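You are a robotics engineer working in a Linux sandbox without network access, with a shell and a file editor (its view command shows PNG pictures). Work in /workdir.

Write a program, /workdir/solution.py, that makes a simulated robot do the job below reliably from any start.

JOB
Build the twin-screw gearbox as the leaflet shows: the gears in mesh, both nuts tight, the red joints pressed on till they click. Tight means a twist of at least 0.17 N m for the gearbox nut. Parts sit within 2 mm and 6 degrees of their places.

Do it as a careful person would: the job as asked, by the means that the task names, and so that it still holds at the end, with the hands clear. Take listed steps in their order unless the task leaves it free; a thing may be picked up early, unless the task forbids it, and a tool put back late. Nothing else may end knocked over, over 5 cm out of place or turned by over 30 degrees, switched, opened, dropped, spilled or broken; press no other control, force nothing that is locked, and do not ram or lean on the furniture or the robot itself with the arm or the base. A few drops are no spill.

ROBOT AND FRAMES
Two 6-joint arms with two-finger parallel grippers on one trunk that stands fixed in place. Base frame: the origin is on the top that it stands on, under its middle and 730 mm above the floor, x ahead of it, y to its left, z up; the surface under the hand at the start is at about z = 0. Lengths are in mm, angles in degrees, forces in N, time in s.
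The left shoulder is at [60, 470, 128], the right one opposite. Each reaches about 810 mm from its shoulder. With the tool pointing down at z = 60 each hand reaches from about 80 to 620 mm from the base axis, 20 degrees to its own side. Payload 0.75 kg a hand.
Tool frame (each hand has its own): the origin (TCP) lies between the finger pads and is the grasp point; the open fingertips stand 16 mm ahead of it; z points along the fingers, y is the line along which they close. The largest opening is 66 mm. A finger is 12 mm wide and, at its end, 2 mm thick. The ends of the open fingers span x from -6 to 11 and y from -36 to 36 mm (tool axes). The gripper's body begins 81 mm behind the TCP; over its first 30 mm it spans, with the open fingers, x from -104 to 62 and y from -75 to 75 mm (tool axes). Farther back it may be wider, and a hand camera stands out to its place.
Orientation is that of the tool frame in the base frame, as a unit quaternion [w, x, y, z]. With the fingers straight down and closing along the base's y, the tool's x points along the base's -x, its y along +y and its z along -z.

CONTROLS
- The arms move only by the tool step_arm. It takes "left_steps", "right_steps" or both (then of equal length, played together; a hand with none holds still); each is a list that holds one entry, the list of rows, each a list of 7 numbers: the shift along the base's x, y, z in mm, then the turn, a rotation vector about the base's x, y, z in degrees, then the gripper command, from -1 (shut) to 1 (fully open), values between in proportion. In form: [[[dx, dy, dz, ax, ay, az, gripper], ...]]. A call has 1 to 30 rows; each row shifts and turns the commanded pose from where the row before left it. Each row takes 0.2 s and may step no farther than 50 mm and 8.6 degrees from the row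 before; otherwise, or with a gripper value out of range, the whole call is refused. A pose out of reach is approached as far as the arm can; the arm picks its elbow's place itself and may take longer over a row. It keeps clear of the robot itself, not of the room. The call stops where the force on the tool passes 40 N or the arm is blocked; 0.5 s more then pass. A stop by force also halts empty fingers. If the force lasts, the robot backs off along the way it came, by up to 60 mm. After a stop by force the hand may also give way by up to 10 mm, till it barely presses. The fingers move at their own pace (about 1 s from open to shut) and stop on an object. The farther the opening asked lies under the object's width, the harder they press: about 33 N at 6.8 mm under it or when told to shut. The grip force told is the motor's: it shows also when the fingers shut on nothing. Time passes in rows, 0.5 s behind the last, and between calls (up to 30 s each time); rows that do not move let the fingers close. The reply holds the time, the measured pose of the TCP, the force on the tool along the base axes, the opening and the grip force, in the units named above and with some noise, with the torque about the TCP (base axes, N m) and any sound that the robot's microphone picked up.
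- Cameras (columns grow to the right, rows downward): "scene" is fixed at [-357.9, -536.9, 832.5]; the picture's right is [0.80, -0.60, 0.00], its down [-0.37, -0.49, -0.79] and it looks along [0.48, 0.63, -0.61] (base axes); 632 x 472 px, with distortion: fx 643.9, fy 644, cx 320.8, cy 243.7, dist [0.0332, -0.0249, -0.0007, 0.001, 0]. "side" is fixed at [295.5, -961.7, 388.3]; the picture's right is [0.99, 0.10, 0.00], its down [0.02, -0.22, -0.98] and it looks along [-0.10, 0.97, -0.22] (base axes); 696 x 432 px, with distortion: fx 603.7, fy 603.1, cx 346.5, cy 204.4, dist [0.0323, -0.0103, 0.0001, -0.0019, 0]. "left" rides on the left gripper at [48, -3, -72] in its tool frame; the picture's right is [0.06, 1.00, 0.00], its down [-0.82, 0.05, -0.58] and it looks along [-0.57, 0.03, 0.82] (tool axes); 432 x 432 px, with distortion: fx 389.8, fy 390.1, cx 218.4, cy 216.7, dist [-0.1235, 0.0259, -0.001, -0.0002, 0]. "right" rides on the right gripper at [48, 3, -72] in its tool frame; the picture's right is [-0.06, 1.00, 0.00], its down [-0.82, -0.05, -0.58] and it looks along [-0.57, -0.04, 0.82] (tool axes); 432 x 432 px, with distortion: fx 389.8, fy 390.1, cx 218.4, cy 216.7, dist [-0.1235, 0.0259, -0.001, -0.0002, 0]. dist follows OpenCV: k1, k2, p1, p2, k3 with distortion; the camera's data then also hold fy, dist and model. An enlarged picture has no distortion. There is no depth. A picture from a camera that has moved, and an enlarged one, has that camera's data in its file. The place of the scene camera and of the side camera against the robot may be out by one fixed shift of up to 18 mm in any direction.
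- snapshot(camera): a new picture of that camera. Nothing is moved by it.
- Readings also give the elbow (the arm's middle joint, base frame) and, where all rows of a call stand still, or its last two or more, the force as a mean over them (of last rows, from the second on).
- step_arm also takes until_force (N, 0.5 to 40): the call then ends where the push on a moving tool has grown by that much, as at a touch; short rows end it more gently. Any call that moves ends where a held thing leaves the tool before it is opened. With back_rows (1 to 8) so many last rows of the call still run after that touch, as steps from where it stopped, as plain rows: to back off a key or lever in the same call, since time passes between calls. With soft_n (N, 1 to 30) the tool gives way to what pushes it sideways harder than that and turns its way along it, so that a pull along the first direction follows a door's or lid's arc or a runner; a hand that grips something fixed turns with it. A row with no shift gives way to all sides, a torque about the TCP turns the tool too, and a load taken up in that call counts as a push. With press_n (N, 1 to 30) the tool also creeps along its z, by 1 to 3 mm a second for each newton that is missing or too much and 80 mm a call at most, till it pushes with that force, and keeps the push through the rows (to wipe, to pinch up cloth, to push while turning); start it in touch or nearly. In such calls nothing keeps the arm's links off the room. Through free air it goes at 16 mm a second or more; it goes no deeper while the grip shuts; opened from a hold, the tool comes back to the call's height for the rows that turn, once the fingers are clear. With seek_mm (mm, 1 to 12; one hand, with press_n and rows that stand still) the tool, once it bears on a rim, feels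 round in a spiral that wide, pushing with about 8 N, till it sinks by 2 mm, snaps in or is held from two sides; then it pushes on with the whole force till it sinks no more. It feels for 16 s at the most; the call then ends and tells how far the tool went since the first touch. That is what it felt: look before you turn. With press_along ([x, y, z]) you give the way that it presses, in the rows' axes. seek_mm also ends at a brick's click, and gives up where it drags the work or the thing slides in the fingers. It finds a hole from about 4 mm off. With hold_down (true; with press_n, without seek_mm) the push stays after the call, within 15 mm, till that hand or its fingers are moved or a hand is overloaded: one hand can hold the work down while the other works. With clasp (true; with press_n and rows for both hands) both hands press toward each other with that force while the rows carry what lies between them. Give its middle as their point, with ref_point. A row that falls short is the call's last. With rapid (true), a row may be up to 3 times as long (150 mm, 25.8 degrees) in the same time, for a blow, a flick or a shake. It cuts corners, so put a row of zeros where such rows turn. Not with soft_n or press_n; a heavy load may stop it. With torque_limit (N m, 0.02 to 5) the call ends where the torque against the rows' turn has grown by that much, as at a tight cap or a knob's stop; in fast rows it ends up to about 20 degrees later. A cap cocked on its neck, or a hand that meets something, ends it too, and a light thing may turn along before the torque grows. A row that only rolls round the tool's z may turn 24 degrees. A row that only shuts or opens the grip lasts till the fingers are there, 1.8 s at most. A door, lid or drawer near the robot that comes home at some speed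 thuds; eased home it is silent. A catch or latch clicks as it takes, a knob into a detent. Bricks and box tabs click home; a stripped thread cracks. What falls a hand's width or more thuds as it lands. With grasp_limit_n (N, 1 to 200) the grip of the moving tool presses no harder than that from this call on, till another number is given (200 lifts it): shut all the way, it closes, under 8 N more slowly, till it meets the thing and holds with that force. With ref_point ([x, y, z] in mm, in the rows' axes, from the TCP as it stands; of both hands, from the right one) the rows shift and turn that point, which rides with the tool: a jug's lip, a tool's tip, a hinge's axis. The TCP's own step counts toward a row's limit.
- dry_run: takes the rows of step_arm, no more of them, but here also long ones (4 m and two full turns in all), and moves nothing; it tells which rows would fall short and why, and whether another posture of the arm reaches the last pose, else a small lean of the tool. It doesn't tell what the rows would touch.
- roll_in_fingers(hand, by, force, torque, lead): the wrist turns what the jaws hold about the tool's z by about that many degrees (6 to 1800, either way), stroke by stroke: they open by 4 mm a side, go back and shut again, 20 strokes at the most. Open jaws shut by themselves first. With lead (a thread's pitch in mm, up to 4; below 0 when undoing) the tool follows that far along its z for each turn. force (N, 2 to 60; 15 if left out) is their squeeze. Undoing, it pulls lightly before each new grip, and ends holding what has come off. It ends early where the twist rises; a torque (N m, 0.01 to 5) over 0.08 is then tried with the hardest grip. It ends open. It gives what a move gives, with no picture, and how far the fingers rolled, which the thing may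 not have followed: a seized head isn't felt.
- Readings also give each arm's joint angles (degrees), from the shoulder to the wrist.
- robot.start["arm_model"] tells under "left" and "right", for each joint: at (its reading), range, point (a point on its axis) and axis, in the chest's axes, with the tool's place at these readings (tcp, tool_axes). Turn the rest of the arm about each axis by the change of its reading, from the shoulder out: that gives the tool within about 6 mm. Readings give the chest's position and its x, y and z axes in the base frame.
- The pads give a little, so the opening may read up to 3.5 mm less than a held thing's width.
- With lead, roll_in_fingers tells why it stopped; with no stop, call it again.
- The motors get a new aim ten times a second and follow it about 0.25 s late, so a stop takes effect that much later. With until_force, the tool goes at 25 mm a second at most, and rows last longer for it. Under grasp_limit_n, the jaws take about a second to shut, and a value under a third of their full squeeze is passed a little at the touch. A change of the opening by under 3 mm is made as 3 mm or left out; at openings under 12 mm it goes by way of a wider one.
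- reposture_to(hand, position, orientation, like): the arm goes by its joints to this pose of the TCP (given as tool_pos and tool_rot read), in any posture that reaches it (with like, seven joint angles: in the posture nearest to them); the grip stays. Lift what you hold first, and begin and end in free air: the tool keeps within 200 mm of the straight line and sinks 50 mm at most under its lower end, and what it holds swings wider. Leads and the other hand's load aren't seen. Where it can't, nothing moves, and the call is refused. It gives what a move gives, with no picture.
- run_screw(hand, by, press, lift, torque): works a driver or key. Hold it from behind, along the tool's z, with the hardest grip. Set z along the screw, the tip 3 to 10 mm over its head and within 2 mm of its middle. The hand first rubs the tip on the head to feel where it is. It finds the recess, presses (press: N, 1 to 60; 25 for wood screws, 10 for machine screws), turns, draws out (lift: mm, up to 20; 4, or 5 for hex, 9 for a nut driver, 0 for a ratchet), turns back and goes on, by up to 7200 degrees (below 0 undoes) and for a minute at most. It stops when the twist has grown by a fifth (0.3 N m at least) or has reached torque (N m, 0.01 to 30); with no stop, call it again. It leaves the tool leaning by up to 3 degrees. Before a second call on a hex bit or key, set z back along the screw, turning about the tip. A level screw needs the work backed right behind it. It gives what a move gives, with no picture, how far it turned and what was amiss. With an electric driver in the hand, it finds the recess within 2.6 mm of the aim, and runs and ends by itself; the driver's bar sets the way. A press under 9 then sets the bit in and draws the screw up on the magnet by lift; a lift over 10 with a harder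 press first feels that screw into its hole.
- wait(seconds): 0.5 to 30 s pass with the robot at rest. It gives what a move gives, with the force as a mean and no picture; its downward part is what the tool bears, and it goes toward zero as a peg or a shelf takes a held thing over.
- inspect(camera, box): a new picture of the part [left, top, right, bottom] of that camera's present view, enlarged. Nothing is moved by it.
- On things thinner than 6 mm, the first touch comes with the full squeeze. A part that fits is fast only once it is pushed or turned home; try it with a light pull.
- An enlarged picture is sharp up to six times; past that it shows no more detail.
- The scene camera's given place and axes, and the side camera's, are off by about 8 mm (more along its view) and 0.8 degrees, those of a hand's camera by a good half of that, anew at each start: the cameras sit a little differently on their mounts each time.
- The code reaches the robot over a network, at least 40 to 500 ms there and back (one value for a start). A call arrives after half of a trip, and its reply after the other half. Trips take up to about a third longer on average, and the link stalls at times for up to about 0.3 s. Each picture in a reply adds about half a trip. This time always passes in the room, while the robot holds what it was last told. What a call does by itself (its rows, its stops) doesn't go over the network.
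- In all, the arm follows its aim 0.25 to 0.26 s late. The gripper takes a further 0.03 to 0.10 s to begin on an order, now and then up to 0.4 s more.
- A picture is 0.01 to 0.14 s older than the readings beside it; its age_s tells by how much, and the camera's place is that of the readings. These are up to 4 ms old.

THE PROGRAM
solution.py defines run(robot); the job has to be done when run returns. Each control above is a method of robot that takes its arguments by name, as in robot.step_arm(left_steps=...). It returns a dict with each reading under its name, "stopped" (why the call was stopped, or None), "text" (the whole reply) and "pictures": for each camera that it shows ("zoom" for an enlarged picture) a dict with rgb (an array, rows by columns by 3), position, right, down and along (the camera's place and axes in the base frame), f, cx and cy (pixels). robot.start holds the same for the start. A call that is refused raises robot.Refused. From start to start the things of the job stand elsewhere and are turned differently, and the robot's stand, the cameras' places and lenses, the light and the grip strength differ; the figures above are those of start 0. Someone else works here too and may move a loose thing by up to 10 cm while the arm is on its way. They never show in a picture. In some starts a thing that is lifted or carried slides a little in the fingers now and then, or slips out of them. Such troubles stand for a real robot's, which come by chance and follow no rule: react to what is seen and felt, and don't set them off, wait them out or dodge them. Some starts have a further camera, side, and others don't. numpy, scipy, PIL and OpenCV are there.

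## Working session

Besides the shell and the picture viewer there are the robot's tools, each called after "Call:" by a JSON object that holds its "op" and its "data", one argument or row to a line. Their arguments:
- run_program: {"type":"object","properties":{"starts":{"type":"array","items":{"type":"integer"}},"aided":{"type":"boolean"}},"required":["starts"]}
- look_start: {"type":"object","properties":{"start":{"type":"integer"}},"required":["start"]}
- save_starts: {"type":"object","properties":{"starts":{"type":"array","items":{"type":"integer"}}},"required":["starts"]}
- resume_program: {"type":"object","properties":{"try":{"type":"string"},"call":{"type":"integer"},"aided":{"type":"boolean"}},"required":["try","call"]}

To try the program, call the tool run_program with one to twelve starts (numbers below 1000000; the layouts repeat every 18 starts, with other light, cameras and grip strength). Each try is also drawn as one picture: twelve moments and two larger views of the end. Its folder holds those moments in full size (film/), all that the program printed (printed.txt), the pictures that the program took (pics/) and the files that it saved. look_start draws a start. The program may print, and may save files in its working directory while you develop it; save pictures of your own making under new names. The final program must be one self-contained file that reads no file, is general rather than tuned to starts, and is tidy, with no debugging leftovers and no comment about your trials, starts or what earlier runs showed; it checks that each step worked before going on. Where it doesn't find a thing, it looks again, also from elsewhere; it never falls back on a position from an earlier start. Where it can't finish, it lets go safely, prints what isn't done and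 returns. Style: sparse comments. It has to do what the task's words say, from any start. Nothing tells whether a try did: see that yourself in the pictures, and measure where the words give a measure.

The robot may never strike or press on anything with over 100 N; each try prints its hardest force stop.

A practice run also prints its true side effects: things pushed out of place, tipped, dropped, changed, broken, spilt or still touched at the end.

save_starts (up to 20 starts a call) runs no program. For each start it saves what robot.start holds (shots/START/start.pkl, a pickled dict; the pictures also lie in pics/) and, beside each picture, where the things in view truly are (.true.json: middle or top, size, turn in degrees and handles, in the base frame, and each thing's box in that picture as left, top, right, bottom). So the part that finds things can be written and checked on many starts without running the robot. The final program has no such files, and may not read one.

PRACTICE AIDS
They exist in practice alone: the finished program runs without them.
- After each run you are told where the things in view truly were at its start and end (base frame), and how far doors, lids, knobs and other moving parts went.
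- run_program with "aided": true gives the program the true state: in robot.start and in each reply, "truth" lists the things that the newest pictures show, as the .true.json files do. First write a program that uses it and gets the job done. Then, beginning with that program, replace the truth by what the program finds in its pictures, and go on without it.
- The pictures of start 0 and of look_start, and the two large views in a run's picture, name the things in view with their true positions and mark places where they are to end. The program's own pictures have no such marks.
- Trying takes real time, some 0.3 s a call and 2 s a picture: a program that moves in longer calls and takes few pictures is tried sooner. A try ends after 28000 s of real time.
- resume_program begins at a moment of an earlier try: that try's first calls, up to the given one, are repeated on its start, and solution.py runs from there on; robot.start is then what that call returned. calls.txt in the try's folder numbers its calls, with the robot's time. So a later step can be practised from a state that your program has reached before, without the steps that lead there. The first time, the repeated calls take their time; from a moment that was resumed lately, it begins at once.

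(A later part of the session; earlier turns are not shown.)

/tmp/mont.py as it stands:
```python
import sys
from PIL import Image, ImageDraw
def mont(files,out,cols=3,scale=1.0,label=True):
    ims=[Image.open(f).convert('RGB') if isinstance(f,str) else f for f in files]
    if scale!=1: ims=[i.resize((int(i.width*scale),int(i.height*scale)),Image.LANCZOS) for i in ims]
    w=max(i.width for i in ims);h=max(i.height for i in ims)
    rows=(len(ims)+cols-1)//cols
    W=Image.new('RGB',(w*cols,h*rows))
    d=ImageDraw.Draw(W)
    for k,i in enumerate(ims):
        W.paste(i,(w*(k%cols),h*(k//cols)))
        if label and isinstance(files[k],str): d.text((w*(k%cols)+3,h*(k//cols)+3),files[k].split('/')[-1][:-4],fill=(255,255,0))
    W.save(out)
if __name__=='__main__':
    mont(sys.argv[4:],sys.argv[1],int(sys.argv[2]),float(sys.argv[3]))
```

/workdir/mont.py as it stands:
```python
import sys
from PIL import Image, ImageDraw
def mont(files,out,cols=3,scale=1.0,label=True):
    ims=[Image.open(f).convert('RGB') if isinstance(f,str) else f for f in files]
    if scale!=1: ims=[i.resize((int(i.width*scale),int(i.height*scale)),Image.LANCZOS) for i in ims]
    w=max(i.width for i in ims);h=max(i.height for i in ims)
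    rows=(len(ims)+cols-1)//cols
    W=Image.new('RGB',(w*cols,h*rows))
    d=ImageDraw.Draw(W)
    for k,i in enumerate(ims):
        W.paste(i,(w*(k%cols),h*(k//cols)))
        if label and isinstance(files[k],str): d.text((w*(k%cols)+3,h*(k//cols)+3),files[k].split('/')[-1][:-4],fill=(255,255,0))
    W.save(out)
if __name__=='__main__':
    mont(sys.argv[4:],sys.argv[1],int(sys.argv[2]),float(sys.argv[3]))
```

```bash
cd /workdir && sed -n 1150,1600p solution.py
```

```text
def fit_part(views, kind, start, modes, others=()):
    """The score and the pose of a part near a starting pose; its teeth may stand in any way."""
    def attempt(T, modes, tries, penalty=0.0):
        seen = fit(views, [Body(kind.shape, T)], modes, others, apply(T, kind.middle), tries)
        return seen.score * (seen.count > 40) - penalty, seen.motion @ T

    phases = [0]
    if 0 < kind.period < 90:
        modes, phases = np.c_[modes, spread(0, (0, 0, kind.period / 6), start)], (0, -1, 1)
    score, T = best_of(attempt(start @ turn(Z, phase * kind.period / 3), modes, 6) for phase in phases)
    if kind is BAR and score > 0.3:    # its long edges are easily taken for each other, and fit anywhere along it
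        score, T = best_of([(score, T), attempt(T, spread((3, 3, 1), (1, 1, 2), T), 8, 0.03)])
        slides = [attempt(T @ shift(along, 0, 0), spread((3, 0.5, 0.5), 0.4, T), 0, 0.01) for along in range(-40, 41, 8)]
        score, T = best_of([(score, T), *slides])
    return score, T


def pinned(view, body):
    """Whether edges of more than one direction bear out a body's pose."""
    pixels, normals, _ = view.linearise(*view.outline([body]), body.pose[:3, 3])
    weakest, strongest = np.linalg.eigvalsh((normals.T * view.match(pixels, normals, 1.0)[1]) @ normals)
    return weakest > 0.12 * strongest


def colour_share(view, kind, T):
    """The share of a part's silhouette that has the part's colour in the picture."""
    tint = colours(view.rgb)
    if tint is None:
        return 0.6
    seen = tint[silhouette(view, apply(T, kind.corners)) & ~finger_mask(view)]
    alike = np.linalg.norm((seen - kind.tint) * TINT_SCALE, axis=1) < 0.22 + 0.2 * norm(kind.tint[:2])
    return np.sum(alike & ~table_mask(seen)) / max(len(seen), 1)


class Finder(Planner):
    """Calibrates the arms on the base, and finds the loose parts with the hands' cameras."""

    def __init__(self, robot):
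        super().__init__(Scene())
        self.left, self.right = self.arms = [Arm(robot, name) for name in ('left', 'right')]
        self.working, self.outlooks = self.right, []
        self.unseen = np.ones(len(SEARCH))

    def go(self, arm, posture):
        """Takes an arm to a posture once the other one is out of its way."""
        if self.working is not arm:
            self.park(self.working)
            self.working = arm
        self.travel(arm, posture)

    def covered(self, arm, q):
        camera = arm.chain(q)[0] @ arm.mount
        ahead = apply(inv(camera), SEARCH)
        inside = (abs(ahead[:, :2]) < ahead[:, 2:] * (0.38, 0.5)).all(1) & (ahead[:, 2] < 560)
        to_base = inv(self.scene.base)
        inside[inside] = ~BASE.hides(apply(to_base, SEARCH[inside]), apply(to_base, camera[:3, 3]), 8)
        return inside

    def sight_base(self, arm, view):
        centre = apply(self.scene.base, (0, 0, PLATE))
        seen = fit([view], self.scene.assembly(), arm.doubt(centre), about=centre, tries=24)
        if seen.score > 0.55 and seen.count > 80:
            arm.learn(seen, centre)
            return True
        return False

    def glance(self, arm):
        """Takes a whole picture, past open fingers where they have room, and notes what it shows."""
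        if arm.width < 60 and not arm.load and self.room(arm, [arm.q], 66)[0] > 30:
            arm.set_opening(66)
        picture = arm.picture()
        view = arm.view(picture, arm.q, arm.width)
        if self.sight_base(arm, view):
            view = arm.view(picture, arm.q, arm.width)
        self.scene.take_in(view)
        self.unseen[self.covered(arm, arm.q)] *= 0.1

    def first_sight(self, arm):
        """Looks down on the table till the arm's camera shows the base."""
        mounted, place = False, None
        for target in ((290, 130, 0), (290, 20, 0), (260, 240, 0), (380, 130, 0), (200, 80, 0), (300, -90, 0)):
            if self.scene.base is not None:
                target = self.scene.base[:3, 3] - 100 * Y
            best = self.viewpoint(arm, np.array(target), 430, place)
            if best:
                self.go(arm, best.posture)
                place = apply(arm.tool, arm.mount[:3, 3])
                mounted = mounted or arm.find_mount()
                found = mounted and find_base(arm.look())
                if found:
                    return found
        raise Failed(f'the {arm.name} camera does not show the base')

    def calibrate(self, arm):
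        seen, guess = self.first_sight(arm)
        found, scene = seen.motion @ guess, self.scene
        if scene.base is None:
            scene.base = shift(*found[:2, 3], 0) @ turn(Z, heading(found[:3, 0]))
        found = found @ turn(Z, 180 * (found[:3, 0] @ scene.base[:3, 0] < 0))
        arm.learn(seen._replace(motion=found @ inv(scene.base)), apply(found, (0, 0, 45)))
        centre, shots = apply(scene.base, (0, 0, PLATE)), []
        for yaw, tilt, distance in CALIBRATION_VIEWS:
            turns = [(more, tool_turn(heading(centre - arm.shoulder) + yaw, tilt - more)) for more in (0, 15, 30)]
            best = self.best_posture(arm, [(more / 8, self.aimed(arm, centre, distance, T), None) for more, T in turns], 30)
            if best and best.cost < 8:
                self.go(arm, best.posture)
                shots.append((arm.picture(), arm.q, arm.width))
                self.sight_base(arm, arm.view(*shots[-1]))
        if arm is self.left:
            scene.base = arm.anchor() @ scene.base
        for x, y, yaw, tilt in itertools.product(range(-40, 600, 100), range(-460, 660, 100), (0, 90, 180, 270), (25, 0)):
            target = np.array([x, y, 0])
            q = arm.joints_for(self.aimed(arm, target, 400, tool_turn(heading(target - arm.shoulder) + yaw, tilt)))
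            if q is not None and q[1] > -32 and q[2] > 25 and abs(q[5]) < 125:
                self.outlooks.append((arm, q, self.covered(arm, q) * (1 if tilt else 0.7)))
        return shots

    def explore(self, interest, least):
        """Looks from where most of the interesting places that are not yet seen come into view."""
        def gain(outlook):
            arm, q, covered = outlook
            return covered @ (interest * self.unseen) * (1 if arm is self.working else 0.3) / (1 + abs(q - arm.q).max() / 400)
        for outlook in sorted(self.outlooks, key=gain, reverse=True):
            arm, q, covered = outlook
            if covered @ (interest * self.unseen) > least and self.room(arm, [q])[0] > 15:
                self.outlooks = [other for other in self.outlooks if other is not outlook]
                self.go(arm, q)
                self.glance(arm)
                return True
        return False

    def survey(self):
        shots = [(arm, shot) for arm in self.arms for shot in self.calibrate(arm)]
        while self.explore(IN_REACH, 45):
            pass
        for arm, shot in shots:
            self.scene.take_in(arm.view(*shot))

    def refit(self, view, kind, start, mm, degrees, propped=False):
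        """Fits a part that rests on the table."""
        tilt = 9 if propped else 2.5 if kind is BAR else 1
        modes = spread((mm, mm, 2 + 2 * propped), (tilt, tilt, degrees * (kind is BAR or not stands(start))))
        if not stands(start):
            modes = np.c_[modes, spread(0, 3, start)[:, :2]]
        return fit_part([view], kind, start, modes, self.scene.assembly())

    def examine(self, arm, part):
        """Finds in a close picture how the part rests, flat or propped on something; returns whether it is there."""
        kind, best = part.kind, (0, None)
        view = arm.look(part.place + box_corners((-1, -1, 0), (1, 1, 1)) * (kind.extent + 8, kind.extent + 8, kind.height))
        for prop, rest in itertools.product((0, 16, -16), kind.rests):
            upright = stands(rest) and kind is not BAR
            if best[0] > 0.55 and (prop or not stands(rest)):
                continue
            for yaw in range(0, 180 if kind.two_way or upright else 360, (60 if prop else 180) if upright else 20):
                start = shift(part.place) @ turn(Z, yaw) @ turn(Y, prop, apply(rest, kind.middle)) @ rest
                score, T = self.refit(view, kind, start, 6 + kind.radius / 4, 9, bool(prop))
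                score -= 0.08 * bool(prop)
                if score > best[0] and (kind is BAR or pinned(view, Body(kind.shape, T))):
                    best = score, T
        if best[0] < (0.45 if part.merit > 0.5 else 0.52) or best[0] + colour_share(view, kind, best[1]) < 1.1:
            return False
        self.scene.confirm(part, best[1])
        return True

    def arm_for(self, place):
        from_left, from_right = (norm((place - arm.shoulder)[:2]) for arm in self.arms)
        return self.left if from_left < max(620, from_right) else self.right

    def look_at(self, target, distance, avoid=None, best_tilt=30):
        """Has a glance at a place on the table; returns the arm that took it, if one could."""
        first = self.arm_for(target)
        for arm in sorted(self.arms, key=lambda arm: arm is not first):
            best = self.viewpoint(arm, target, distance, avoid, best_tilt)
            if best:
                self.go(arm, best.posture)
                self.glance(arm)
                return arm
        return None

    def locate(self, part):
        """Has a close look at a part, if need be from two sides; returns whether it is there."""
        eye = None
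        for _ in range(2):
            arm = self.look_at(part.place, 330 if part.kind is BAR else 220, eye, 30 if part.kind is BAR else 0)
            if part not in self.scene.parts:
                return False
            if arm and self.examine(arm, part):
                return True
            eye = arm and apply(arm.tool, arm.mount[:3, 3])
        self.scene.miss(part)
        return False

    def find(self, kind, near):
        """A loose part of that kind with its pose; the search spreads from the places where one may be."""
        def promise(part):
            return min(part.merit, 0.6) - norm(part.place - near) / 3000 - part.troubles / 12 - part.misses / 2

        self.unseen[:] = 1
        for _ in range(24):
            part = max((part for part in self.scene.parts if part.kind is kind), key=promise, default=None)
            away = np.min([np.linalg.norm(SEARCH - place, axis=1) for place in self.scene.vanished[kind] or [near]], 0)
            interest = np.exp(-0.5 * (away / 110) ** 2) + 0.02 + 0.03 * IN_REACH
            if part and (part.likely or interest @ self.unseen < 0.4 ** (1 + part.misses) * interest.sum()):
                if self.locate(part):
                    return part
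            elif not self.explore(interest, 0):
                break
        raise Failed(f'no {kind.name} was found')


# ---------------------------------------------------------------- picking up and putting down

REACH_IN = 3.0    # how far the fingertips go beyond the middle of the contact
OPENINGS = ((0, 15.0), (3, 9.0))    # the cost of opening the fingers so much wider than a part
# how far a part may have slid in the fingers, along and about the tool's axes, the likeliest first
SLIDES = [((1.5, 0.5, 1.5), (1, 4, 1)), ((2, 0.7, 2), (4, 5, 4)), ((4, 0.7, 4), (2, 12, 2)), ((6, 1, 6), (3, 28, 3))]
SPOTS = SEARCH[((SEARCH[:, :2] > (60, -220)) & (SEARCH[:, :2] < (520, 500))).all(1)]

Grasp = namedtuple('Grasp', 'cost arm hold posture pose width')


class Lost(Failed):
    """The part is no longer in the fingers, or not where it was seen."""


def nominal_hold(arm, kind, lean):
    """A part's pose in the tool frame; with the part upright the tool is tilted by lean."""
    pad = -arm.errors[18] if kind is NUT else PAD
    return shift(pad, 0, TIP - REACH_IN) @ turn(Y, -lean) @ inv(DOWN) @ shift(0, 0, -kind.grip)


def touching(kind, lean):
    """The pose in the tool frame of an upright part on whose top the shut fingertips rest."""
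    return shift(PAD - HALF_TIP * np.sign(lean), 0, TIP) @ turn(Y, -lean) @ inv(DOWN) @ shift(0, 0, -kind.height)


def spins(kind):
    return np.arange(0, 359, kind.period or 15)


def tilt_of(T):
    return angle_between(T[:3, 2], -Z)


def tip_height(T, width):
    return min(apply(T @ shift(0, side * width / 2, 0), finger_section(side, 0))[:, 2].min() for side in (-1, 1))


def above_table(T, width):
    return shift(0, 0, max(0, 1.5 - tip_height(T, width))) @ T


def headroom(kind, T):
    """How far above its grip the hand has to be to pass over a part."""
    return apply(T, kind.corners)[:, 2].max() - apply(T, (0, 0, kind.grip))[2] + 18


def rolled_level(T):
    """A lying part's pose, turned about its own axis till its y is level and its x points down."""
    side = unit(np.cross(Z, T[:3, 2]))
    return pose(np.c_[np.cross(side, T[:3, 2]), side, T[:3, 2]], T[:3, 3])


def grasp_poses(kind, rest):
    """A resting part's pose, turned in each of the ways in which the fingers can close across it."""
    if stands(rest):
        T = aligned(rest, Z * np.sign(rest[2, 2]))
        rest = shift(apply(rest, kind.middle) - apply(T, kind.middle)) @ T
    if stands(rest) or kind is BAR:
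        return [rest @ turn(Z, spin) for spin in spins(kind)]
    poses = [rolled_level(rest)]
    if kind.two_way:
        poses.append(rolled_level(rest @ turn(Y, 180, kind.middle)))
    return [T @ turn(Z, spin + roll) for T in poses for spin in (0, 180) for roll in (0, -14, 14, -28, 28)]


class Handler(Finder):
    """Picks parts up, and moves them on the table."""

    def best_grasp(self, arm, part, lean, limit=np.inf, rest=None):
        kind, rest, grasps = part.kind, part.pose if rest is None else rest, []
        centred, place = nominal_hold(arm, kind, lean), apply(rest, kind.middle) * (1, 1, 0)
        poses = [P for P in grasp_poses(kind, rest) if tilt_of(P @ inv(centred)) < 52]
        for along, (more, opening) in itertools.product((0, 25, -25, 45, -45) if kind is BAR else (0,), OPENINGS):
            if poses and not any(grasp.cost < 7 for grasp in grasps):
                hold, width, more = centred @ shift(along, 0, 0), kind.width + opening, more + abs(along) / 12
                tools = [above_table(P @ inv(hold), width) for P in poses]
                costs = [more + tilt_of(T) / 12 + 6 * abs(T[2, 1]) + 6 * self.blind(arm, shift(25 * Z) @ T, place) for T in tools]
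                best = self.best_posture(arm, zip(costs, tools, poses), 12, headroom(kind, poses[0]),
                                         limit=limit, width=width, spare=part)
                if best:
                    grasps.append(Grasp(best.cost, arm, hold, best.posture, best.tag, width))
        return min(grasps, key=lambda grasp: grasp.cost, default=None)

    def draw_clear(self, part):
        """Draws a flat part that lies badly for a grasp aside with the fingertips; returns whether it has."""
        def cost(move):
            grasps = [self.best_grasp(arm, part, lean, 12, move @ part.pose) for lean in (0, 20, -20)]
            gap = self.scene.distance(apply(move @ part.pose, part.kind.corners), part).min()
            to_base = BASE.distance(apply(inv(self.scene.base) @ move, [part.place]))[0]
            hindered = 20 - min(to_base, 60) / 10
            return min([grasp.cost for grasp in grasps if grasp], default=hindered) + norm(move[:3, 3]) / 20 + max(0, -gap) / 10

        arm, level, now = self.arm_for(part.place), aligned(part.pose, Z), np.eye(4)
        if cost(now) < 8:
            return False
        move = min([now] + [shift(apply(turn(Z, way), length * X)) for way in range(0, 360, 45) for length in (25, 50)], key=cost)
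        choices = [(abs(lean) / 15, level @ turn(Z, spin) @ inv(touching(part.kind, lean)))
                   for spin in range(0, 360, 30) for lean in (0, 15, -15, 30, -30)]
        best = self.best_posture(arm, [(more, T, T) for more, T in choices], 15, 25, width=0, spare=part)
        if not best or move is now:
            return False
        arm.grip = opening_command(0)
        self.go(arm, best.posture)
        arm.move_to(shift(0, 0, 4) @ best.tag, (2, 2))
        for share in np.linspace(0, 1, 6):
            arm.press_to(shift(share * move[:3, 3]) @ best.tag, 6)
        arm.relax()
        arm.move_to(shift(0, 0, 30) @ arm.tool)
        arm.set_opening(66)
        part.pose, part.examined = move @ part.pose, False
        return True

    def holding(self, arm):
        return -4 < arm.width - arm.load.kind.width < 2

    def fit_hold(self, arm, view, others):
        """Finds how the part sits in the fingers; returns whether the picture shows it."""
        part, tool = arm.load, arm.tool
        contact, best = apply(tool, (PAD, 0, TIP - REACH_IN)), (0, None)
        for mm, degrees in SLIDES:
            if best[0] < 0.62:
                start = best[1] if best[0] > 0.3 else tool @ part.hold
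                modes = transfer(apply(start, part.kind.middle) - contact) @ spread(mm, degrees, tool)
                found = fit_part([view], part.kind, start, modes, others)
                best = found if found[0] > best[0] + 0.04 else best
        shown = best[0] > (0.33 if part.kind in (SMALL_GEAR, SLEEVE) else 0.42)    # these two have faint edges
        if shown:
            part.hold = inv(tool) @ best[1]
        return shown

    def check_hold(self, arm, view=None, others=()):
        kind = arm.load.kind
        if not self.holding(arm):
            raise Lost(f'the {kind.name} is not in the fingers')
        if view and self.fit_hold(arm, view, others):
            return
        if not self.fit_hold(arm, arm.look(outline_box(arm.tool @ arm.load.hold, kind, 8)), others):
            raise Failed(f'the {kind.name} does not show in the fingers')

    def pick(self, part, grasp, lift=22):
        kind, arm, start = part.kind, grasp.arm, grasp.pose
        arm.grip = opening_command(grasp.width)
        self.go(arm, grasp.posture)
        score, T = self.refit(arm.look(outline_box(start, kind, 8)), kind, part.pose, 3, 4)
        if score < 0.42:
            raise Lost(f'the {kind.name} is not where it was')
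        part.pose = T
        start = min(grasp_poses(kind, T), key=lambda P: norm(difference(P, start)))
        target = above_table(start @ inv(grasp.hold), grasp.width)
        if norm(difference(target, arm.tool)[:2]) > 3:
            arm.move_to(shift(0, 0, headroom(kind, start)) @ target, (3, 6))
        arm.move_to(shift(0, 0, 7) @ target)
        if not arm.move_to(target, (1.5, 1.3), 8):
            raise Failed(f'the fingers do not get down to the {kind.name}')
        arm.set_opening(0)
        part.hold = inv(arm.tool) @ start
        part.hold = shift(0, -apply(part.hold, (0, 0, kind.grip))[1], 0) @ part.hold
        arm.load = part
        if not self.holding(arm):
            self.let_go(arm)
            raise Lost(f'the fingers missed the {kind.name}')
        self.scene.take_away(part)
        arm.move_to(shift(0, 0, lift) @ arm.tool)
        self.check_hold(arm)

    def let_go(self, arm):
        """Opens the fingers and draws them back clear of the part."""
        arm.relax()
        part, arm.load = arm.load, None
        part.pose = arm.tool @ part.hold
        arm.set_opening(max(part.kind.width + 10, 18))
        arm.move_to(arm.tool @ shift(0, 0, apply(part.hold, part.kind.corners)[:, 2].min() - TIP - 14))

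    def free_spots(self, arm, taker, part):
        """Places on the table, with their costs, where one hand can put a part for a hand to take it well."""
        reach = [np.linalg.norm((SPOTS - a.shoulder)[:, :2], axis=1) for a in (taker, arm)]
        gap = self.scene.distance(SPOTS + 10 * Z, part)
        to_base = BASE.distance(apply(inv(self.scene.base), SPOTS + 5 * Z))
        cost = (45 - gap).clip(0) / 4 + (80 - to_base).clip(0) / 12 + np.linalg.norm(SPOTS - part.place, axis=1) / 150
        cost += (abs(reach[0] - 385) - 145).clip(0) / 8 + (reach[1] - 550).clip(0) / 30
        cost += (170 - np.linalg.norm(SPOTS, axis=1)).clip(0) / 10 + 1000 * (gap < part.kind.width / 2 + 8)
        return [(cost[k], SPOTS[k]) for k in np.argsort(cost)[:16] if cost[k] < 1000]

    def best_rest(self, arm, taker, part, hold, limit=np.inf):
        """Where to put a part down, upright if that can be."""
        def regrasp(rest):
            grasps = [] if stands(rest) else [self.best_grasp(taker, part, lean, 12, rest) for lean in (45, -45)]
            return 0 if stands(rest) else min([max(0, grasp.cost - 5) for grasp in grasps if grasp], default=np.inf)

        kind, choices, spots = part.kind, [], self.free_spots(arm, taker, part)
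        rests = [(0, UPRIGHT)] + [(9, rest @ turn(Z, spin)) for rest in kind.rests for spin in (0, 180) if -0.1 < rest[2, 2] < 0.9]
        for more, rest in rests:
            tilt = tilt_of(rest @ inv(hold))
            for (cost, spot), yaw in itertools.product(spots if tilt < 58 else [], range(0, 360, 30)):
                P = shift(spot) @ turn(Z, yaw) @ rest
                if kind is BAR:
                    cost += max(0, 15 - self.scene.distance(apply(P, kind.corners), part).min())
                across = abs(P[:3, 2] @ unit((taker.shoulder - spot) * (1, 1, 0)))
                choices.append((more + cost + across + tilt / 12, P @ inv(hold), P))
        return self.best_posture(arm, choices, 12, 25, regrasp, limit, width=kind.width + 15, spare=part, loaded=False)

    def put_down(self, arm, taker):
        part = arm.load
        best = self.best_rest(arm, taker, part, part.hold)
        if not best:
            raise Failed(f'there is no place for the {part.kind.name}')
        self.go(arm, best.posture)
        if not self.holding(arm):
            raise Lost(f'the {part.kind.name} is not in the fingers')
        self.fit_hold(arm, arm.look(outline_box(arm.tool @ part.hold, part.kind, 8)), ())
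        arm.move_to(shift(0, 0, 6) @ best.tag @ inv(part.hold))
        arm.push_to(shift(0, 0, -2.5) @ best.tag @ inv(part.hold))
        self.let_go(arm)
        part.pose = best.tag
        self.scene.put(part)


# ---------------------------------------------------------------- building

# seat: the part's pose on the base; gates: the heights over it at which the part meets a pin or a hole
Step = namedtuple('Step', 'kind seat gates')
THREAD, PITCH = 6.1, 1.0    # a nut slides down its stud to this height, where its thread takes
TWISTS = (0.27, 0.27, 0.21, 0.2, 0.185, 0.185)    # N m; the lower ones are for a grip that slips
WRIST, STROKE = np.eye(6)[5], 155    # the last joint turns a nut between this angle and its negative
STOPS = {NUT: THREAD, JOINT: 5.0}    # how high these stand over their seats before they are screwed or pressed
HOME = 2.6    # a joint that is seen lower than this has passed its catch
Seating = namedtuple('Seating', 'cost posture seat arm lean hold')


class Absent(Failed):
    """The part is not at its seat."""


def leaflet():
    def pair(kind, y, z, *gates):
        return [Step(kind, shift(0, side * y, z), gates) for side in (-1, 1)]
    return [*pair(BUSH, HOLES, 67, 7), *pair(LARGE_GEAR, HOLES, 68, 14), *pair(SMALL_GEAR, PINS, 82, 17, 10.5),
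            *pair(SLEEVE, STUDS, PLATE, 48.2), Step(BAR, shift(0, 0, 102) @ turn(Z, 90), (20.3,)),
            *pair(NUT, STUDS, 110, 12.2), *pair(BUSH, HOLES, 103, 29, 7), *pair(JOINT, HOLES, 120, 12)]
```

```bash
cd /workdir && sed -n 1600,2030p solution.py
```

```text
            *pair(NUT, STUDS, 110, 12.2), *pair(BUSH, HOLES, 103, 29, 7), *pair(JOINT, HOLES, 120, 12)]


def hover_height(step):
    return step.gates[0] + 14 + 10 * (step.kind is BAR)


def mesh(kind, T):
    """The way a gear's teeth stand, as a complex number that is the same for all four gears when they mesh."""
    side = np.sign(T[1, 3])
    sense = side if kind is SMALL_GEAR else -side
    return side * np.exp(2j * np.pi * sense * heading(T[:3, 0]) / kind.period), sense


def meshed(kind, seat, mounted):
    """A seat, for a gear turned so that its teeth fall between those of the gears that are in place."""
    wanted = sum(mesh(other, T)[0] / (T[1, 3] - seat[1, 3]) ** 2 for other, T in mounted if other in GEARS and kind in GEARS)
    if not wanted:
        return seat
    own, sense = mesh(kind, seat)
    return seat @ turn(Z, sense * np.angle(wanted / own) / (2 * np.pi) * kind.period)


class Site:
    """Work at one seat, by the base's pose as the hand's camera last showed it."""

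    def __init__(self, builder, arm, step, seat, hold):
        self.builder, self.scene, self.arm, self.hold = builder, builder.scene, arm, hold
        self.kind, self.gates, self.seat, self.base = step.kind, step.gates, seat, builder.scene.base
        self.hover, self.sighted = hover_height(step), False

    def part_at(self, height):
        return self.base @ shift(0, 0, height) @ self.seat

    def tool_at(self, height):
        return self.part_at(height) @ inv(self.hold)

    @property
    def error(self):
        """How far the part, where the fingers have it, is from its seat."""
        return difference(inv(self.base) @ self.arm.tool @ self.hold, self.seat)

    def sight_base(self, views, part):
        place = self.part_at(0)[:3, 3]
        modes = spread(0.6, 0.12) if self.sighted else self.arm.doubt(place)
        seen = fit(views, self.scene.assembly(self.base), modes, [Body(self.kind.shape, part)], place, tries=12)
        if seen.score > 0.42 and seen.count > 40:
            self.base, self.sighted = seen.motion @ self.base, True
        elif not self.sighted:
            raise Failed('the base does not show')

    def measure(self, *heights):
        """The part's pose near one of these heights over its seat, as a picture shows it."""
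        around = np.r_[outline_box(self.part_at(0), self.kind, 22), outline_box(self.part_at(max(heights)), self.kind, 8)]
        views = [self.arm.look(around)] + ([] if self.sighted else [self.arm.look()])
        self.sight_base(views, self.part_at(heights[0]))
        best = 0, None
        for height in heights:
            if best[0] < 0.6:
                modes = spread((0.4, 0.4, 2), (1, 1, 0.5)) if height < 8 else spread((1, 1, 3), (4, 4, 0.5))
                found = fit_part(views[:1], self.kind, self.part_at(height), modes, self.scene.assembly(self.base))
                best = best_of([best, found])
        if best[0] < 0.4:
            raise Absent(f'the {self.kind.name} does not show at its place')
        return best[1]

    def height(self, T):
        return apply(inv(self.part_at(0)) @ T, np.zeros(3))[2]


class Insertion(Site):
    """Takes a held part down to its seat and leaves it there."""

    def __init__(self, builder, arm, step, seat, hold):
        super().__init__(builder, arm, step, seat, hold)
        self.part, self.planned = arm.load or Part(step.kind, np.zeros(3), 1), hold
        self.stop, self.slack = STOPS.get(step.kind, 0), 3.5 if step.kind is JOINT else 1.8
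        self.lodged = self.stop + 2.3 if self.stop else min(self.gates[-1] - 2, 10)    # let go below this, it stays

    def sight(self):
        """Looks at the held part and the base together."""
        arm, part, mouth = self.arm, self.part, self.part_at(self.gates[0])[:3, 3]
        views = [arm.look()] if self.kind is BAR or not self.sighted else []
        if self.kind is not BAR:
            around = np.r_[outline_box(arm.tool @ part.hold, self.kind, 4), mouth + box_corners((-20, -20, -20), (20, 20, 0))]
            views.append(arm.look(around))
        self.builder.check_hold(arm, views[-1], self.scene.assembly(self.base))
        self.hold = part.hold
        self.sight_base(views, arm.tool @ part.hold)
        if self.kind in GEARS:
            self.match_teeth(views)

    def peek(self):
        """Sights the base from one side, since from above the held bar hides it."""
        arm = self.arm
        sides = [(0, shift(side * 30 * self.base[:3, 0]) @ self.tool_at(self.hover), None) for side in (-1, 1)]
        best = self.builder.best_posture(arm, sides, 20)
        if best:
            arm.follow([best.posture])
            self.sight_base([arm.look()], arm.tool @ self.hold)
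            arm.move_to(self.tool_at(self.hover))

    def match_teeth(self, views):
        others = [Body(self.kind.shape, self.arm.tool @ self.hold)] + self.scene.assembly(self.base)
        for kind, T in self.scene.mounted:
            if kind in GEARS:
                score, seen = fit_part(views, kind, self.base @ T, spread(0.25, 0), others)
                if score > 0.35:
                    T[:3, :3] = turn(Z, heading((inv(self.base) @ seen)[:3, 0]))[:3, :3]
        self.seat = meshed(self.kind, self.seat, self.scene.mounted)

    def line_up(self):
        for height, within in ((self.hover - 7, None), (self.gates[0] + 2.5, (0.7, 2.2))):
            self.sight()
            slid = difference(self.hold, self.planned)
            if norm(slid[:3]) > 4.5 or norm(slid[3:5]) > 7:
                raise Failed(f'the {self.kind.name} slid in the fingers')
            self.arm.move_to(self.tool_at(height), within, 8)

    def lower(self):
        """Returns whether the part has gone past all its gates."""
        arm = self.arm
        for gate in self.gates:
            if self.error[2] > gate - 3:
                arm.push_to(self.tool_at(gate - 5))
            if self.error[2] > gate - 3 and arm.force[2] < 6:
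                arm.press_to(self.tool_at(gate - 4), 5)
            if self.error[2] > gate - 2.5:
                arm.seek()
            if self.error[2] > gate - 2.5 or not self.builder.holding(arm):
                return False
            self.base = shift(*apply(pose(self.base[:3, :3]), self.error[:3] * (1, 1, 0))) @ self.base
        if self.error[2] > self.stop + 1:
            arm.push_to(self.tool_at(self.stop - 2))
        for force, beyond in ((4, 1.2), (9, 2)):
            if self.error[2] > self.stop + beyond:
                arm.press_to(self.tool_at(self.stop), force)
        if self.error[2] > self.lodged:
            arm.seek()
        return True

    def settled(self):
        """Returns whether the free part is down; where it has stuck on its way, the fingers take it again."""
        T = self.measure(*dict.fromkeys((self.stop, 0, self.stop + 4, *self.gates)))
        if self.height(T) < self.stop + self.slack:
            if self.kind in GEARS:
                self.seat = self.seat @ turn(Z, heading((inv(self.part_at(0)) @ T)[:3, 0]))
            return True
        target = shift(apply(T, self.kind.middle) - apply(self.part_at(0), self.kind.middle)) @ self.tool_at(0)
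        self.arm.move_to(target, (1.5, 1.5))
        self.arm.set_opening(0)
        self.arm.load, self.part.hold = self.part, self.hold
        self.arm.move_to(self.tool_at(self.hover))
        return False

    def run(self):
        if not self.arm.load and self.settled():
            return self.seat
        if self.kind is BAR and not self.sighted:
            self.peek()
        for _ in range(3):
            self.line_up()
            through = self.lower()
            self.sight()
            if through and self.error[2] < self.lodged:
                self.builder.let_go(self.arm)
                if self.settled():
                    return self.seat
            else:
                self.arm.move_to(self.tool_at(self.hover))
        raise Failed(f'the {self.kind.name} does not go in')


class Tightening(Site):
    """Runs a nut down its stud with the wrist, stroke by stroke, and tightens it."""

    def twist(self):
        return -np.array(self.arm.reply[self.arm.name + '_ft_torque']) @ self.arm.tool[:3, 2]

    def grip(self, height, pad):
        """Winds the wrist back and shuts the fingers so that the nut lies at x = pad between them."""
        arm = self.arm
        self.hold = shift(pad - self.hold[0, 3], 0, 0) @ self.hold
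        above = arm.line_to(shift(0, 0, max(0, height + 8 - self.error[2])) @ arm.tool)[-1]
        arm.follow([above, np.r_[above[:5], -STROKE * arm.sense]])
        self.seat = self.seat @ turn(Z, heading((inv(self.part_at(0)) @ arm.tool @ self.hold)[:3, 0]))
        if norm(self.error[:2]) > 3:
            arm.move_to(self.tool_at(height + 10), (2.5, 3))
        arm.move_to(self.tool_at(height - 0.7), (0.8, 1.2), 8)
        arm.set_opening(0)
        if not self.gripping():
            raise Failed('the fingers missed the nut')

    def gripping(self):
        return -4 < self.arm.width - NUT.width < 2 and norm(self.error[:2]) < 4

    def release(self):
        self.arm.relax()
        self.arm.set_opening(NUT.width + 11)

    def roll(self, angle, pace, limit):
        """Turns the wrist alone, following the thread; returns whether the twist grew by the limit."""
        arm = self.arm
        rates = joint_twists(*arm.linkage.chain(arm.command))
        goal = arm.command + np.linalg.solve(rates, [0, 0, -angle / 360 * PITCH, 0, 0, 0]) + arm.sense * WRIST * angle
        stopped = arm.send(list(np.linspace(arm.command, goal, int(angle / pace) + 2)[1:]), torque_limit=limit)
        if stopped and 'torque' not in stopped:
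            raise Failed(f'the {arm.name} arm was stopped: {stopped}')
        return bool(stopped)

    def run_down(self, height):
        """One stroke, slow near the seat; returns the nut's new height and whether it resists."""
        arm, resists = self.arm, False
        self.grip(max(height, 0), -arm.errors[18])
        if height >= THREAD:
            arm.press_to(self.tool_at(height - 1), 6)
        highest = max(self.error[2], THREAD) + 3
        while arm.roll < STROKE - 10 and self.gripping() and not resists:
            before, free = arm.roll, (height - 0.6) / PITCH * 360
            resists = self.roll(min(STROKE - before, max(free, 78)), 6.9 if free > 78 else 3, 0.15) or self.twist() > 0.15
            height -= (arm.roll - before) / 360 * PITCH
        if self.error[2] > highest:
            arm.load = Part(NUT, np.zeros(3), 1)
            arm.load.hold = self.hold
            raise Failed('the thread does not take the nut')
        self.release()
        return height, resists

    def cinch(self, height, limit):
        """Turns the nut on a little, held in the pads' middle; returns whether it stood that twist."""
        self.grip(max(height, 0), PAD)
        stood = self.roll(45, 3, limit)
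        self.release()
        return stood

    def tighten(self, height):
        """Returns whether the nut has twice stood more than the twist that is asked for."""
        stood = 0
        for limit in TWISTS:
            stood += self.cinch(height, limit)
            if stood == 2:
                return True
        return False

    def run(self):
        height = self.height(self.measure(THREAD, 3, 0))
        height = THREAD if height > THREAD - 1.5 else height - 0.5
        for _ in range(14):
            height, resists = self.run_down(height)
            tight = resists and self.tighten(height)
            if tight:
                break
        self.arm.move_to(shift(0, 0, 24) @ self.arm.tool)
        if self.height(self.measure(0, 3, THREAD)) > 1.8 or not tight:
            raise Failed('the nut is not tight')


class Pressing(Site):
    """Presses a joint home with the shut fingertips."""

    def clicked(self):
        return any(sound in arm.heard for sound in ('snap', 'click') for arm in self.builder.arms)

    def run(self):
        arm = self.arm
        height = self.height(self.measure(STOPS[JOINT], 0, 9))
        if height < HOME and self.clicked():
            return
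        arm.set_opening(0)
        arm.move_to(self.tool_at(height + 4), (1, 2), 6)
        for force in (10, 18, 26):
            arm.press_to(self.tool_at(0), force)
            if self.error[2] < HOME and self.clicked():
                break
        arm.relax()
        arm.move_to(self.tool_at(self.hover))
        arm.set_opening(30)
        if self.height(self.measure(0, STOPS[JOINT])) > HOME:
            raise Failed('the joint is not home')


class Builder(Handler):
    def __init__(self, robot):
        super().__init__(robot)
        self.clue = None    # where the part that is wanted was last seen
        self.visited = False    # whether it has been over its seat, and may be there

    def best_seating(self, arm, step, hold, width):
        choices = []
        for spin in spins(step.kind):
            seat = meshed(step.kind, step.seat, self.scene.mounted) @ turn(Z, spin)
            T = self.scene.base @ seat @ inv(hold)
            inward = T[:3, 0] @ self.scene.base[:3, 1] * np.sign(seat[1, 3])
            choices.append((1 + tilt_of(T) / 6 - inward + (arm is self.right), T, seat))
        return self.best_posture(arm, choices, 6, hover_height(step), width=width, loaded=False)

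    def seatings(self, step, holds, width):
        """For each arm and each of the holds that reach the seat a Seating, the cheapest first."""
        found = [Seating(*best, arm, lean, hold) for arm in self.arms for lean, hold in holds(arm)
                 for best in [self.best_seating(arm, step, hold, width)] if best]
        if not found:
            raise Failed(f'no hand reaches the place of the {step.kind.name}')
        return sorted(found, key=lambda seating: seating.cost)

    def ways_in(self, step):
        leans = [0] if step.kind is NUT else [0, 10, -10, 20, -20, 30, -30, 45, -45]
        return self.seatings(step, lambda arm: [(lean, nominal_hold(arm, step.kind, lean)) for lean in leans], step.kind.width + 10)

    def plan(self, part, ways, detour):
        """The best grasp, and whether it leads straight to the seat or to another place on the table."""
        least, plan = np.inf, None
        for way in ways:
            grasp = self.best_grasp(way.arm, part, way.lean, least - way.cost)
            if grasp:
                least, plan = way.cost + grasp.cost, (grasp, True)
        cost, taker = ways[0].cost + detour, ways[0].arm
        for lean, arm in itertools.product(sorted(range(-135, 136, 15), key=abs), self.arms):
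            grasp = self.best_grasp(arm, part, lean, least - cost)
            rest = grasp and self.best_rest(arm, taker, part, grasp.hold, least - cost - grasp.cost)
            if rest:
                least, plan = cost + grasp.cost + rest.cost, (grasp, False)
        if not plan:
            raise Failed(f'the {part.kind.name} cannot be grasped')
        return plan

    def work_at(self, step, way, width, work):
        """Takes an empty hand over a seat at which a part stands."""
        self.scene.pending = [Body(step.kind.toothless, self.scene.base @ shift(0, 0, step.gates[0]) @ way.seat)]
        way.arm.grip = opening_command(width)
        self.go(way.arm, way.posture)
        self.scene.pending = []
        return work(self, way.arm, step, way.seat, way.hold).run()

    def mount(self, step):
        """Gets a part into a hand, by way of a better place on the table if need be, and puts it in."""
        ways, direct = self.ways_in(step), len(self.mishaps) % 2 == 1
        if self.visited and not self.working.load:
            with suppress(Absent):
                return self.work_at(step, ways[0], step.kind.width + 12, Insertion)
        self.visited = False
        for moves in range(4):
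            if not self.working.load:
                part = self.find(step.kind, ways[0].arm.shoulder * (1, 0.55, 0) + 200 * X if self.clue is None else self.clue)
                self.clue, part.troubles = part.place, part.troubles + 1
                if step.kind is BAR and self.draw_clear(part):
                    part = self.find(BAR, part.place)
                grasp, direct = self.plan(part, ways, 6 + 10 * moves + 6 * (step.kind is JOINT))
                self.pick(part, grasp)
                part.troubles -= 1
            arm, part = self.working, self.working.load
            best = direct and self.best_seating(arm, step, part.hold, step.kind.width + 10)
            if best:
                self.go(arm, best.posture)
                self.clue, self.visited = None, True
                return Insertion(self, arm, step, best.tag, part.hold).run()
            self.put_down(arm, ways[0].arm)
            self.clue = part.place
        raise Failed(f'the {step.kind.name} cannot be taken the right way up')

    def build(self, step):
        seat = self.mount(step)
        if step.kind is NUT:
            self.work_at(step, self.ways_in(step)[0], NUT.width + 11, Tightening)
        if step.kind is JOINT:
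            holds = [(lean, touching(JOINT, lean)) for lean in (0, 10, -10, 20, -20)]
            way = min(self.seatings(step, lambda arm: holds, 30), key=lambda way: way.cost + abs(way.lean) / 2)
            self.work_at(step, way, 30, Pressing)
        self.scene.mounted.append((step.kind, seat))
        self.clue, self.visited, self.left.heard, self.right.heard = None, False, '', ''

    def recover(self):
        """Gets the hand free after a failure, and looks for what it may have lost."""
        arm, self.scene.pending = self.working, []
        arm.relax()
        lost = arm.load and not self.holding(arm)
        place = arm.tool[:3, 3] * (1, 1, 0)
        if lost:
            self.scene.vanished[arm.load.kind].append(place)
            arm.load = None
        if not arm.load and arm.width < 30:
            arm.set_opening(arm.width + 11)
        for rise in (60, 40, 20) if arm.tool[2, 3] < 190 else ():
            above = arm.joints_for(shift(0, 0, rise) @ arm.tool, arm.q)
            if above is not None and self.room(arm, [above])[0] > min(self.room(arm, [arm.q])[0], 8):
                arm.move_to(shift(0, 0, rise) @ arm.tool)
                break
        if lost:
            self.clue = place
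            self.look_at(place, 330)

    def persist(self, action, *arguments):
        self.mishaps = []
        while True:
            try:
                if self.mishaps:
                    self.recover()
                return action(*arguments)
            except FAILURES as failure:
                self.mishaps.append(self.working.tool)
                if len(self.mishaps) > 7:
                    raise
                print(f'Trying again: {failure}.')

    def finish(self):
        """Sets down what a hand still holds, and takes the hands away."""
        if self.working.load and len(self.mishaps) < 4:
            self.put_down(self.working, self.working)
        for arm in sorted(self.arms, key=lambda arm: arm is not self.working):
            if arm.load:
                arm.set_opening(arm.width + 11)
            arm.load, self.working = None, arm
            self.park(arm)


def run(robot):
    builder, steps = Builder(robot), leaflet()
    try:
        builder.persist(builder.survey)
        while steps:
            builder.persist(builder.build, steps[0])
            steps.pop(0)
    except FAILURES as failure:
        print(f'Given up: {failure}. Not done: {", ".join(step.kind.name for step in steps)}.')
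    try:
        builder.persist(builder.finish)
    except FAILURES as failure:
        print(f'The hands are not taken away: {failure}.')
```

```bash
cd /workdir && P=runs/033_start68/pics; python3 mont.py /tmp/m.png 4 0.7 $P/121_zoom.png $P/134_zoom.png $P/137_zoom.png $P/138_zoom.png $P/159_zoom.png $P/168_zoom.png $P/170_zoom.png $P/171_zoom.png $P/173_zoom.png $P/180_zoom.png $P/184_zoom.png $P/188_zoom.png $P/191_zoom.png $P/197_zoom.png $P/199_zoom.png $P/200_zoom.png
```

```text
(no output)
```

View /tmp/m.png

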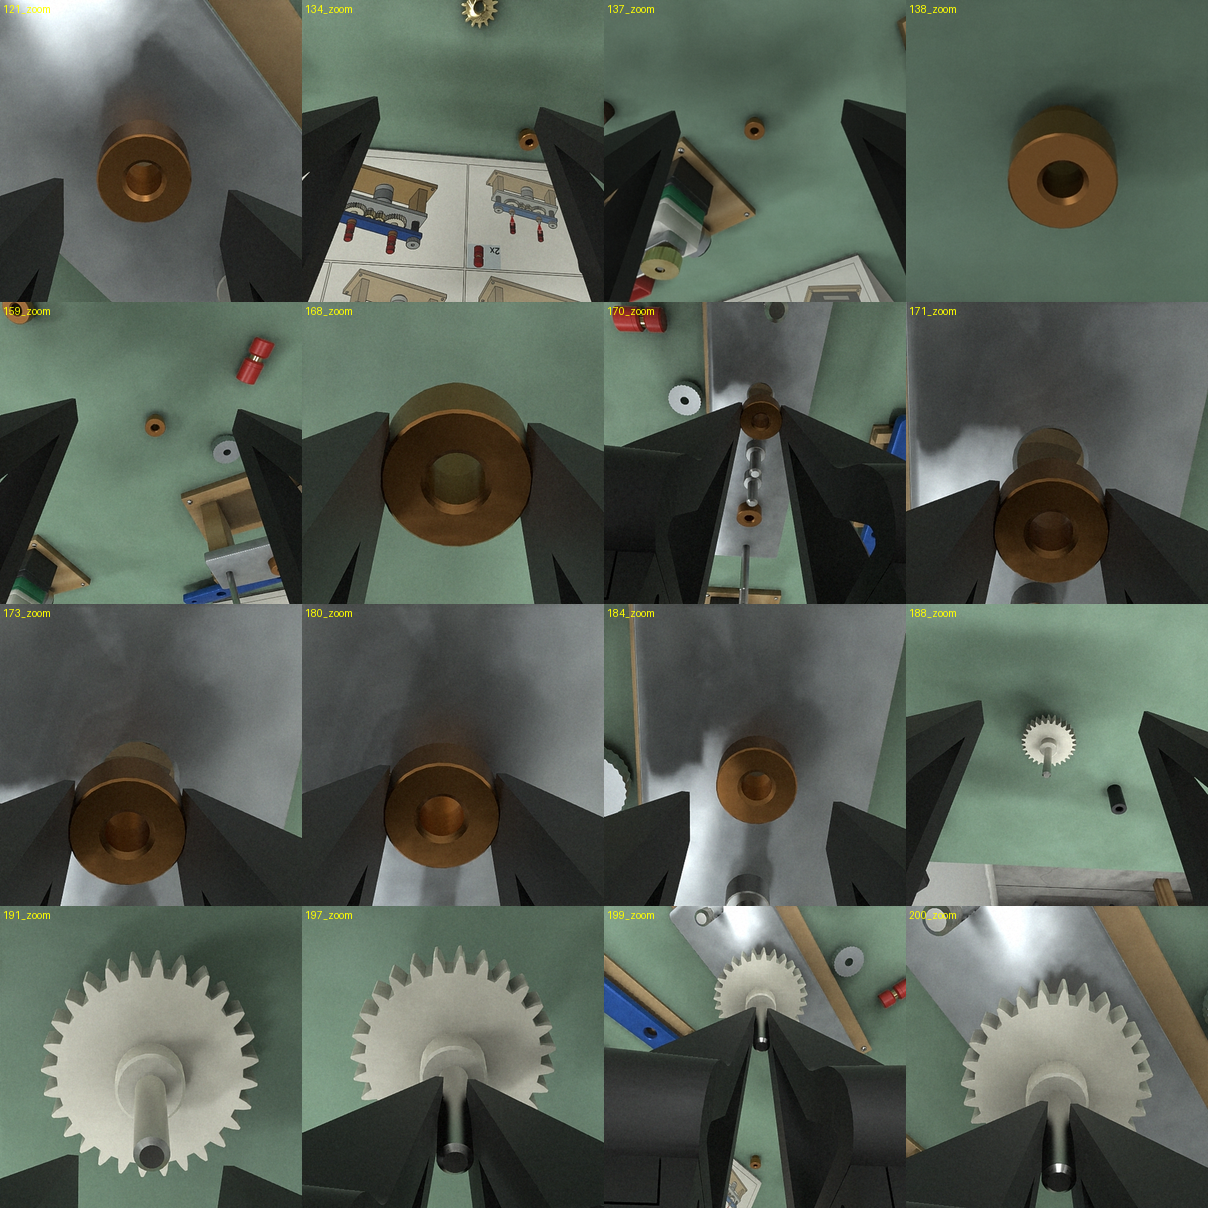

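```bash
cd /workdir && P=runs/033_start69/pics; python3 mont.py /tmp/m.png 5 0.6 $P/676_zoom.png $P/677_zoom.png $P/680_zoom.png $P/685_zoom.png $P/688_zoom.png $P/689_zoom.png $P/691_zoom.png $P/696_zoom.png $P/702_zoom.png $P/704_zoom.png $P/705_zoom.png $P/707_zoom.png $P/708_zoom.png $P/717_zoom.png $P/720_zoom.png $P/721_zoom.png $P/724_zoom.png $P/730_zoom.png $P/732_zoom.png $P/733_zoom.png $P/735_zoom.png $P/745_zoom.png $P/749_zoom.png $P/755_zoom.png $P/763_zoom.png
```

```text
(no output)
```

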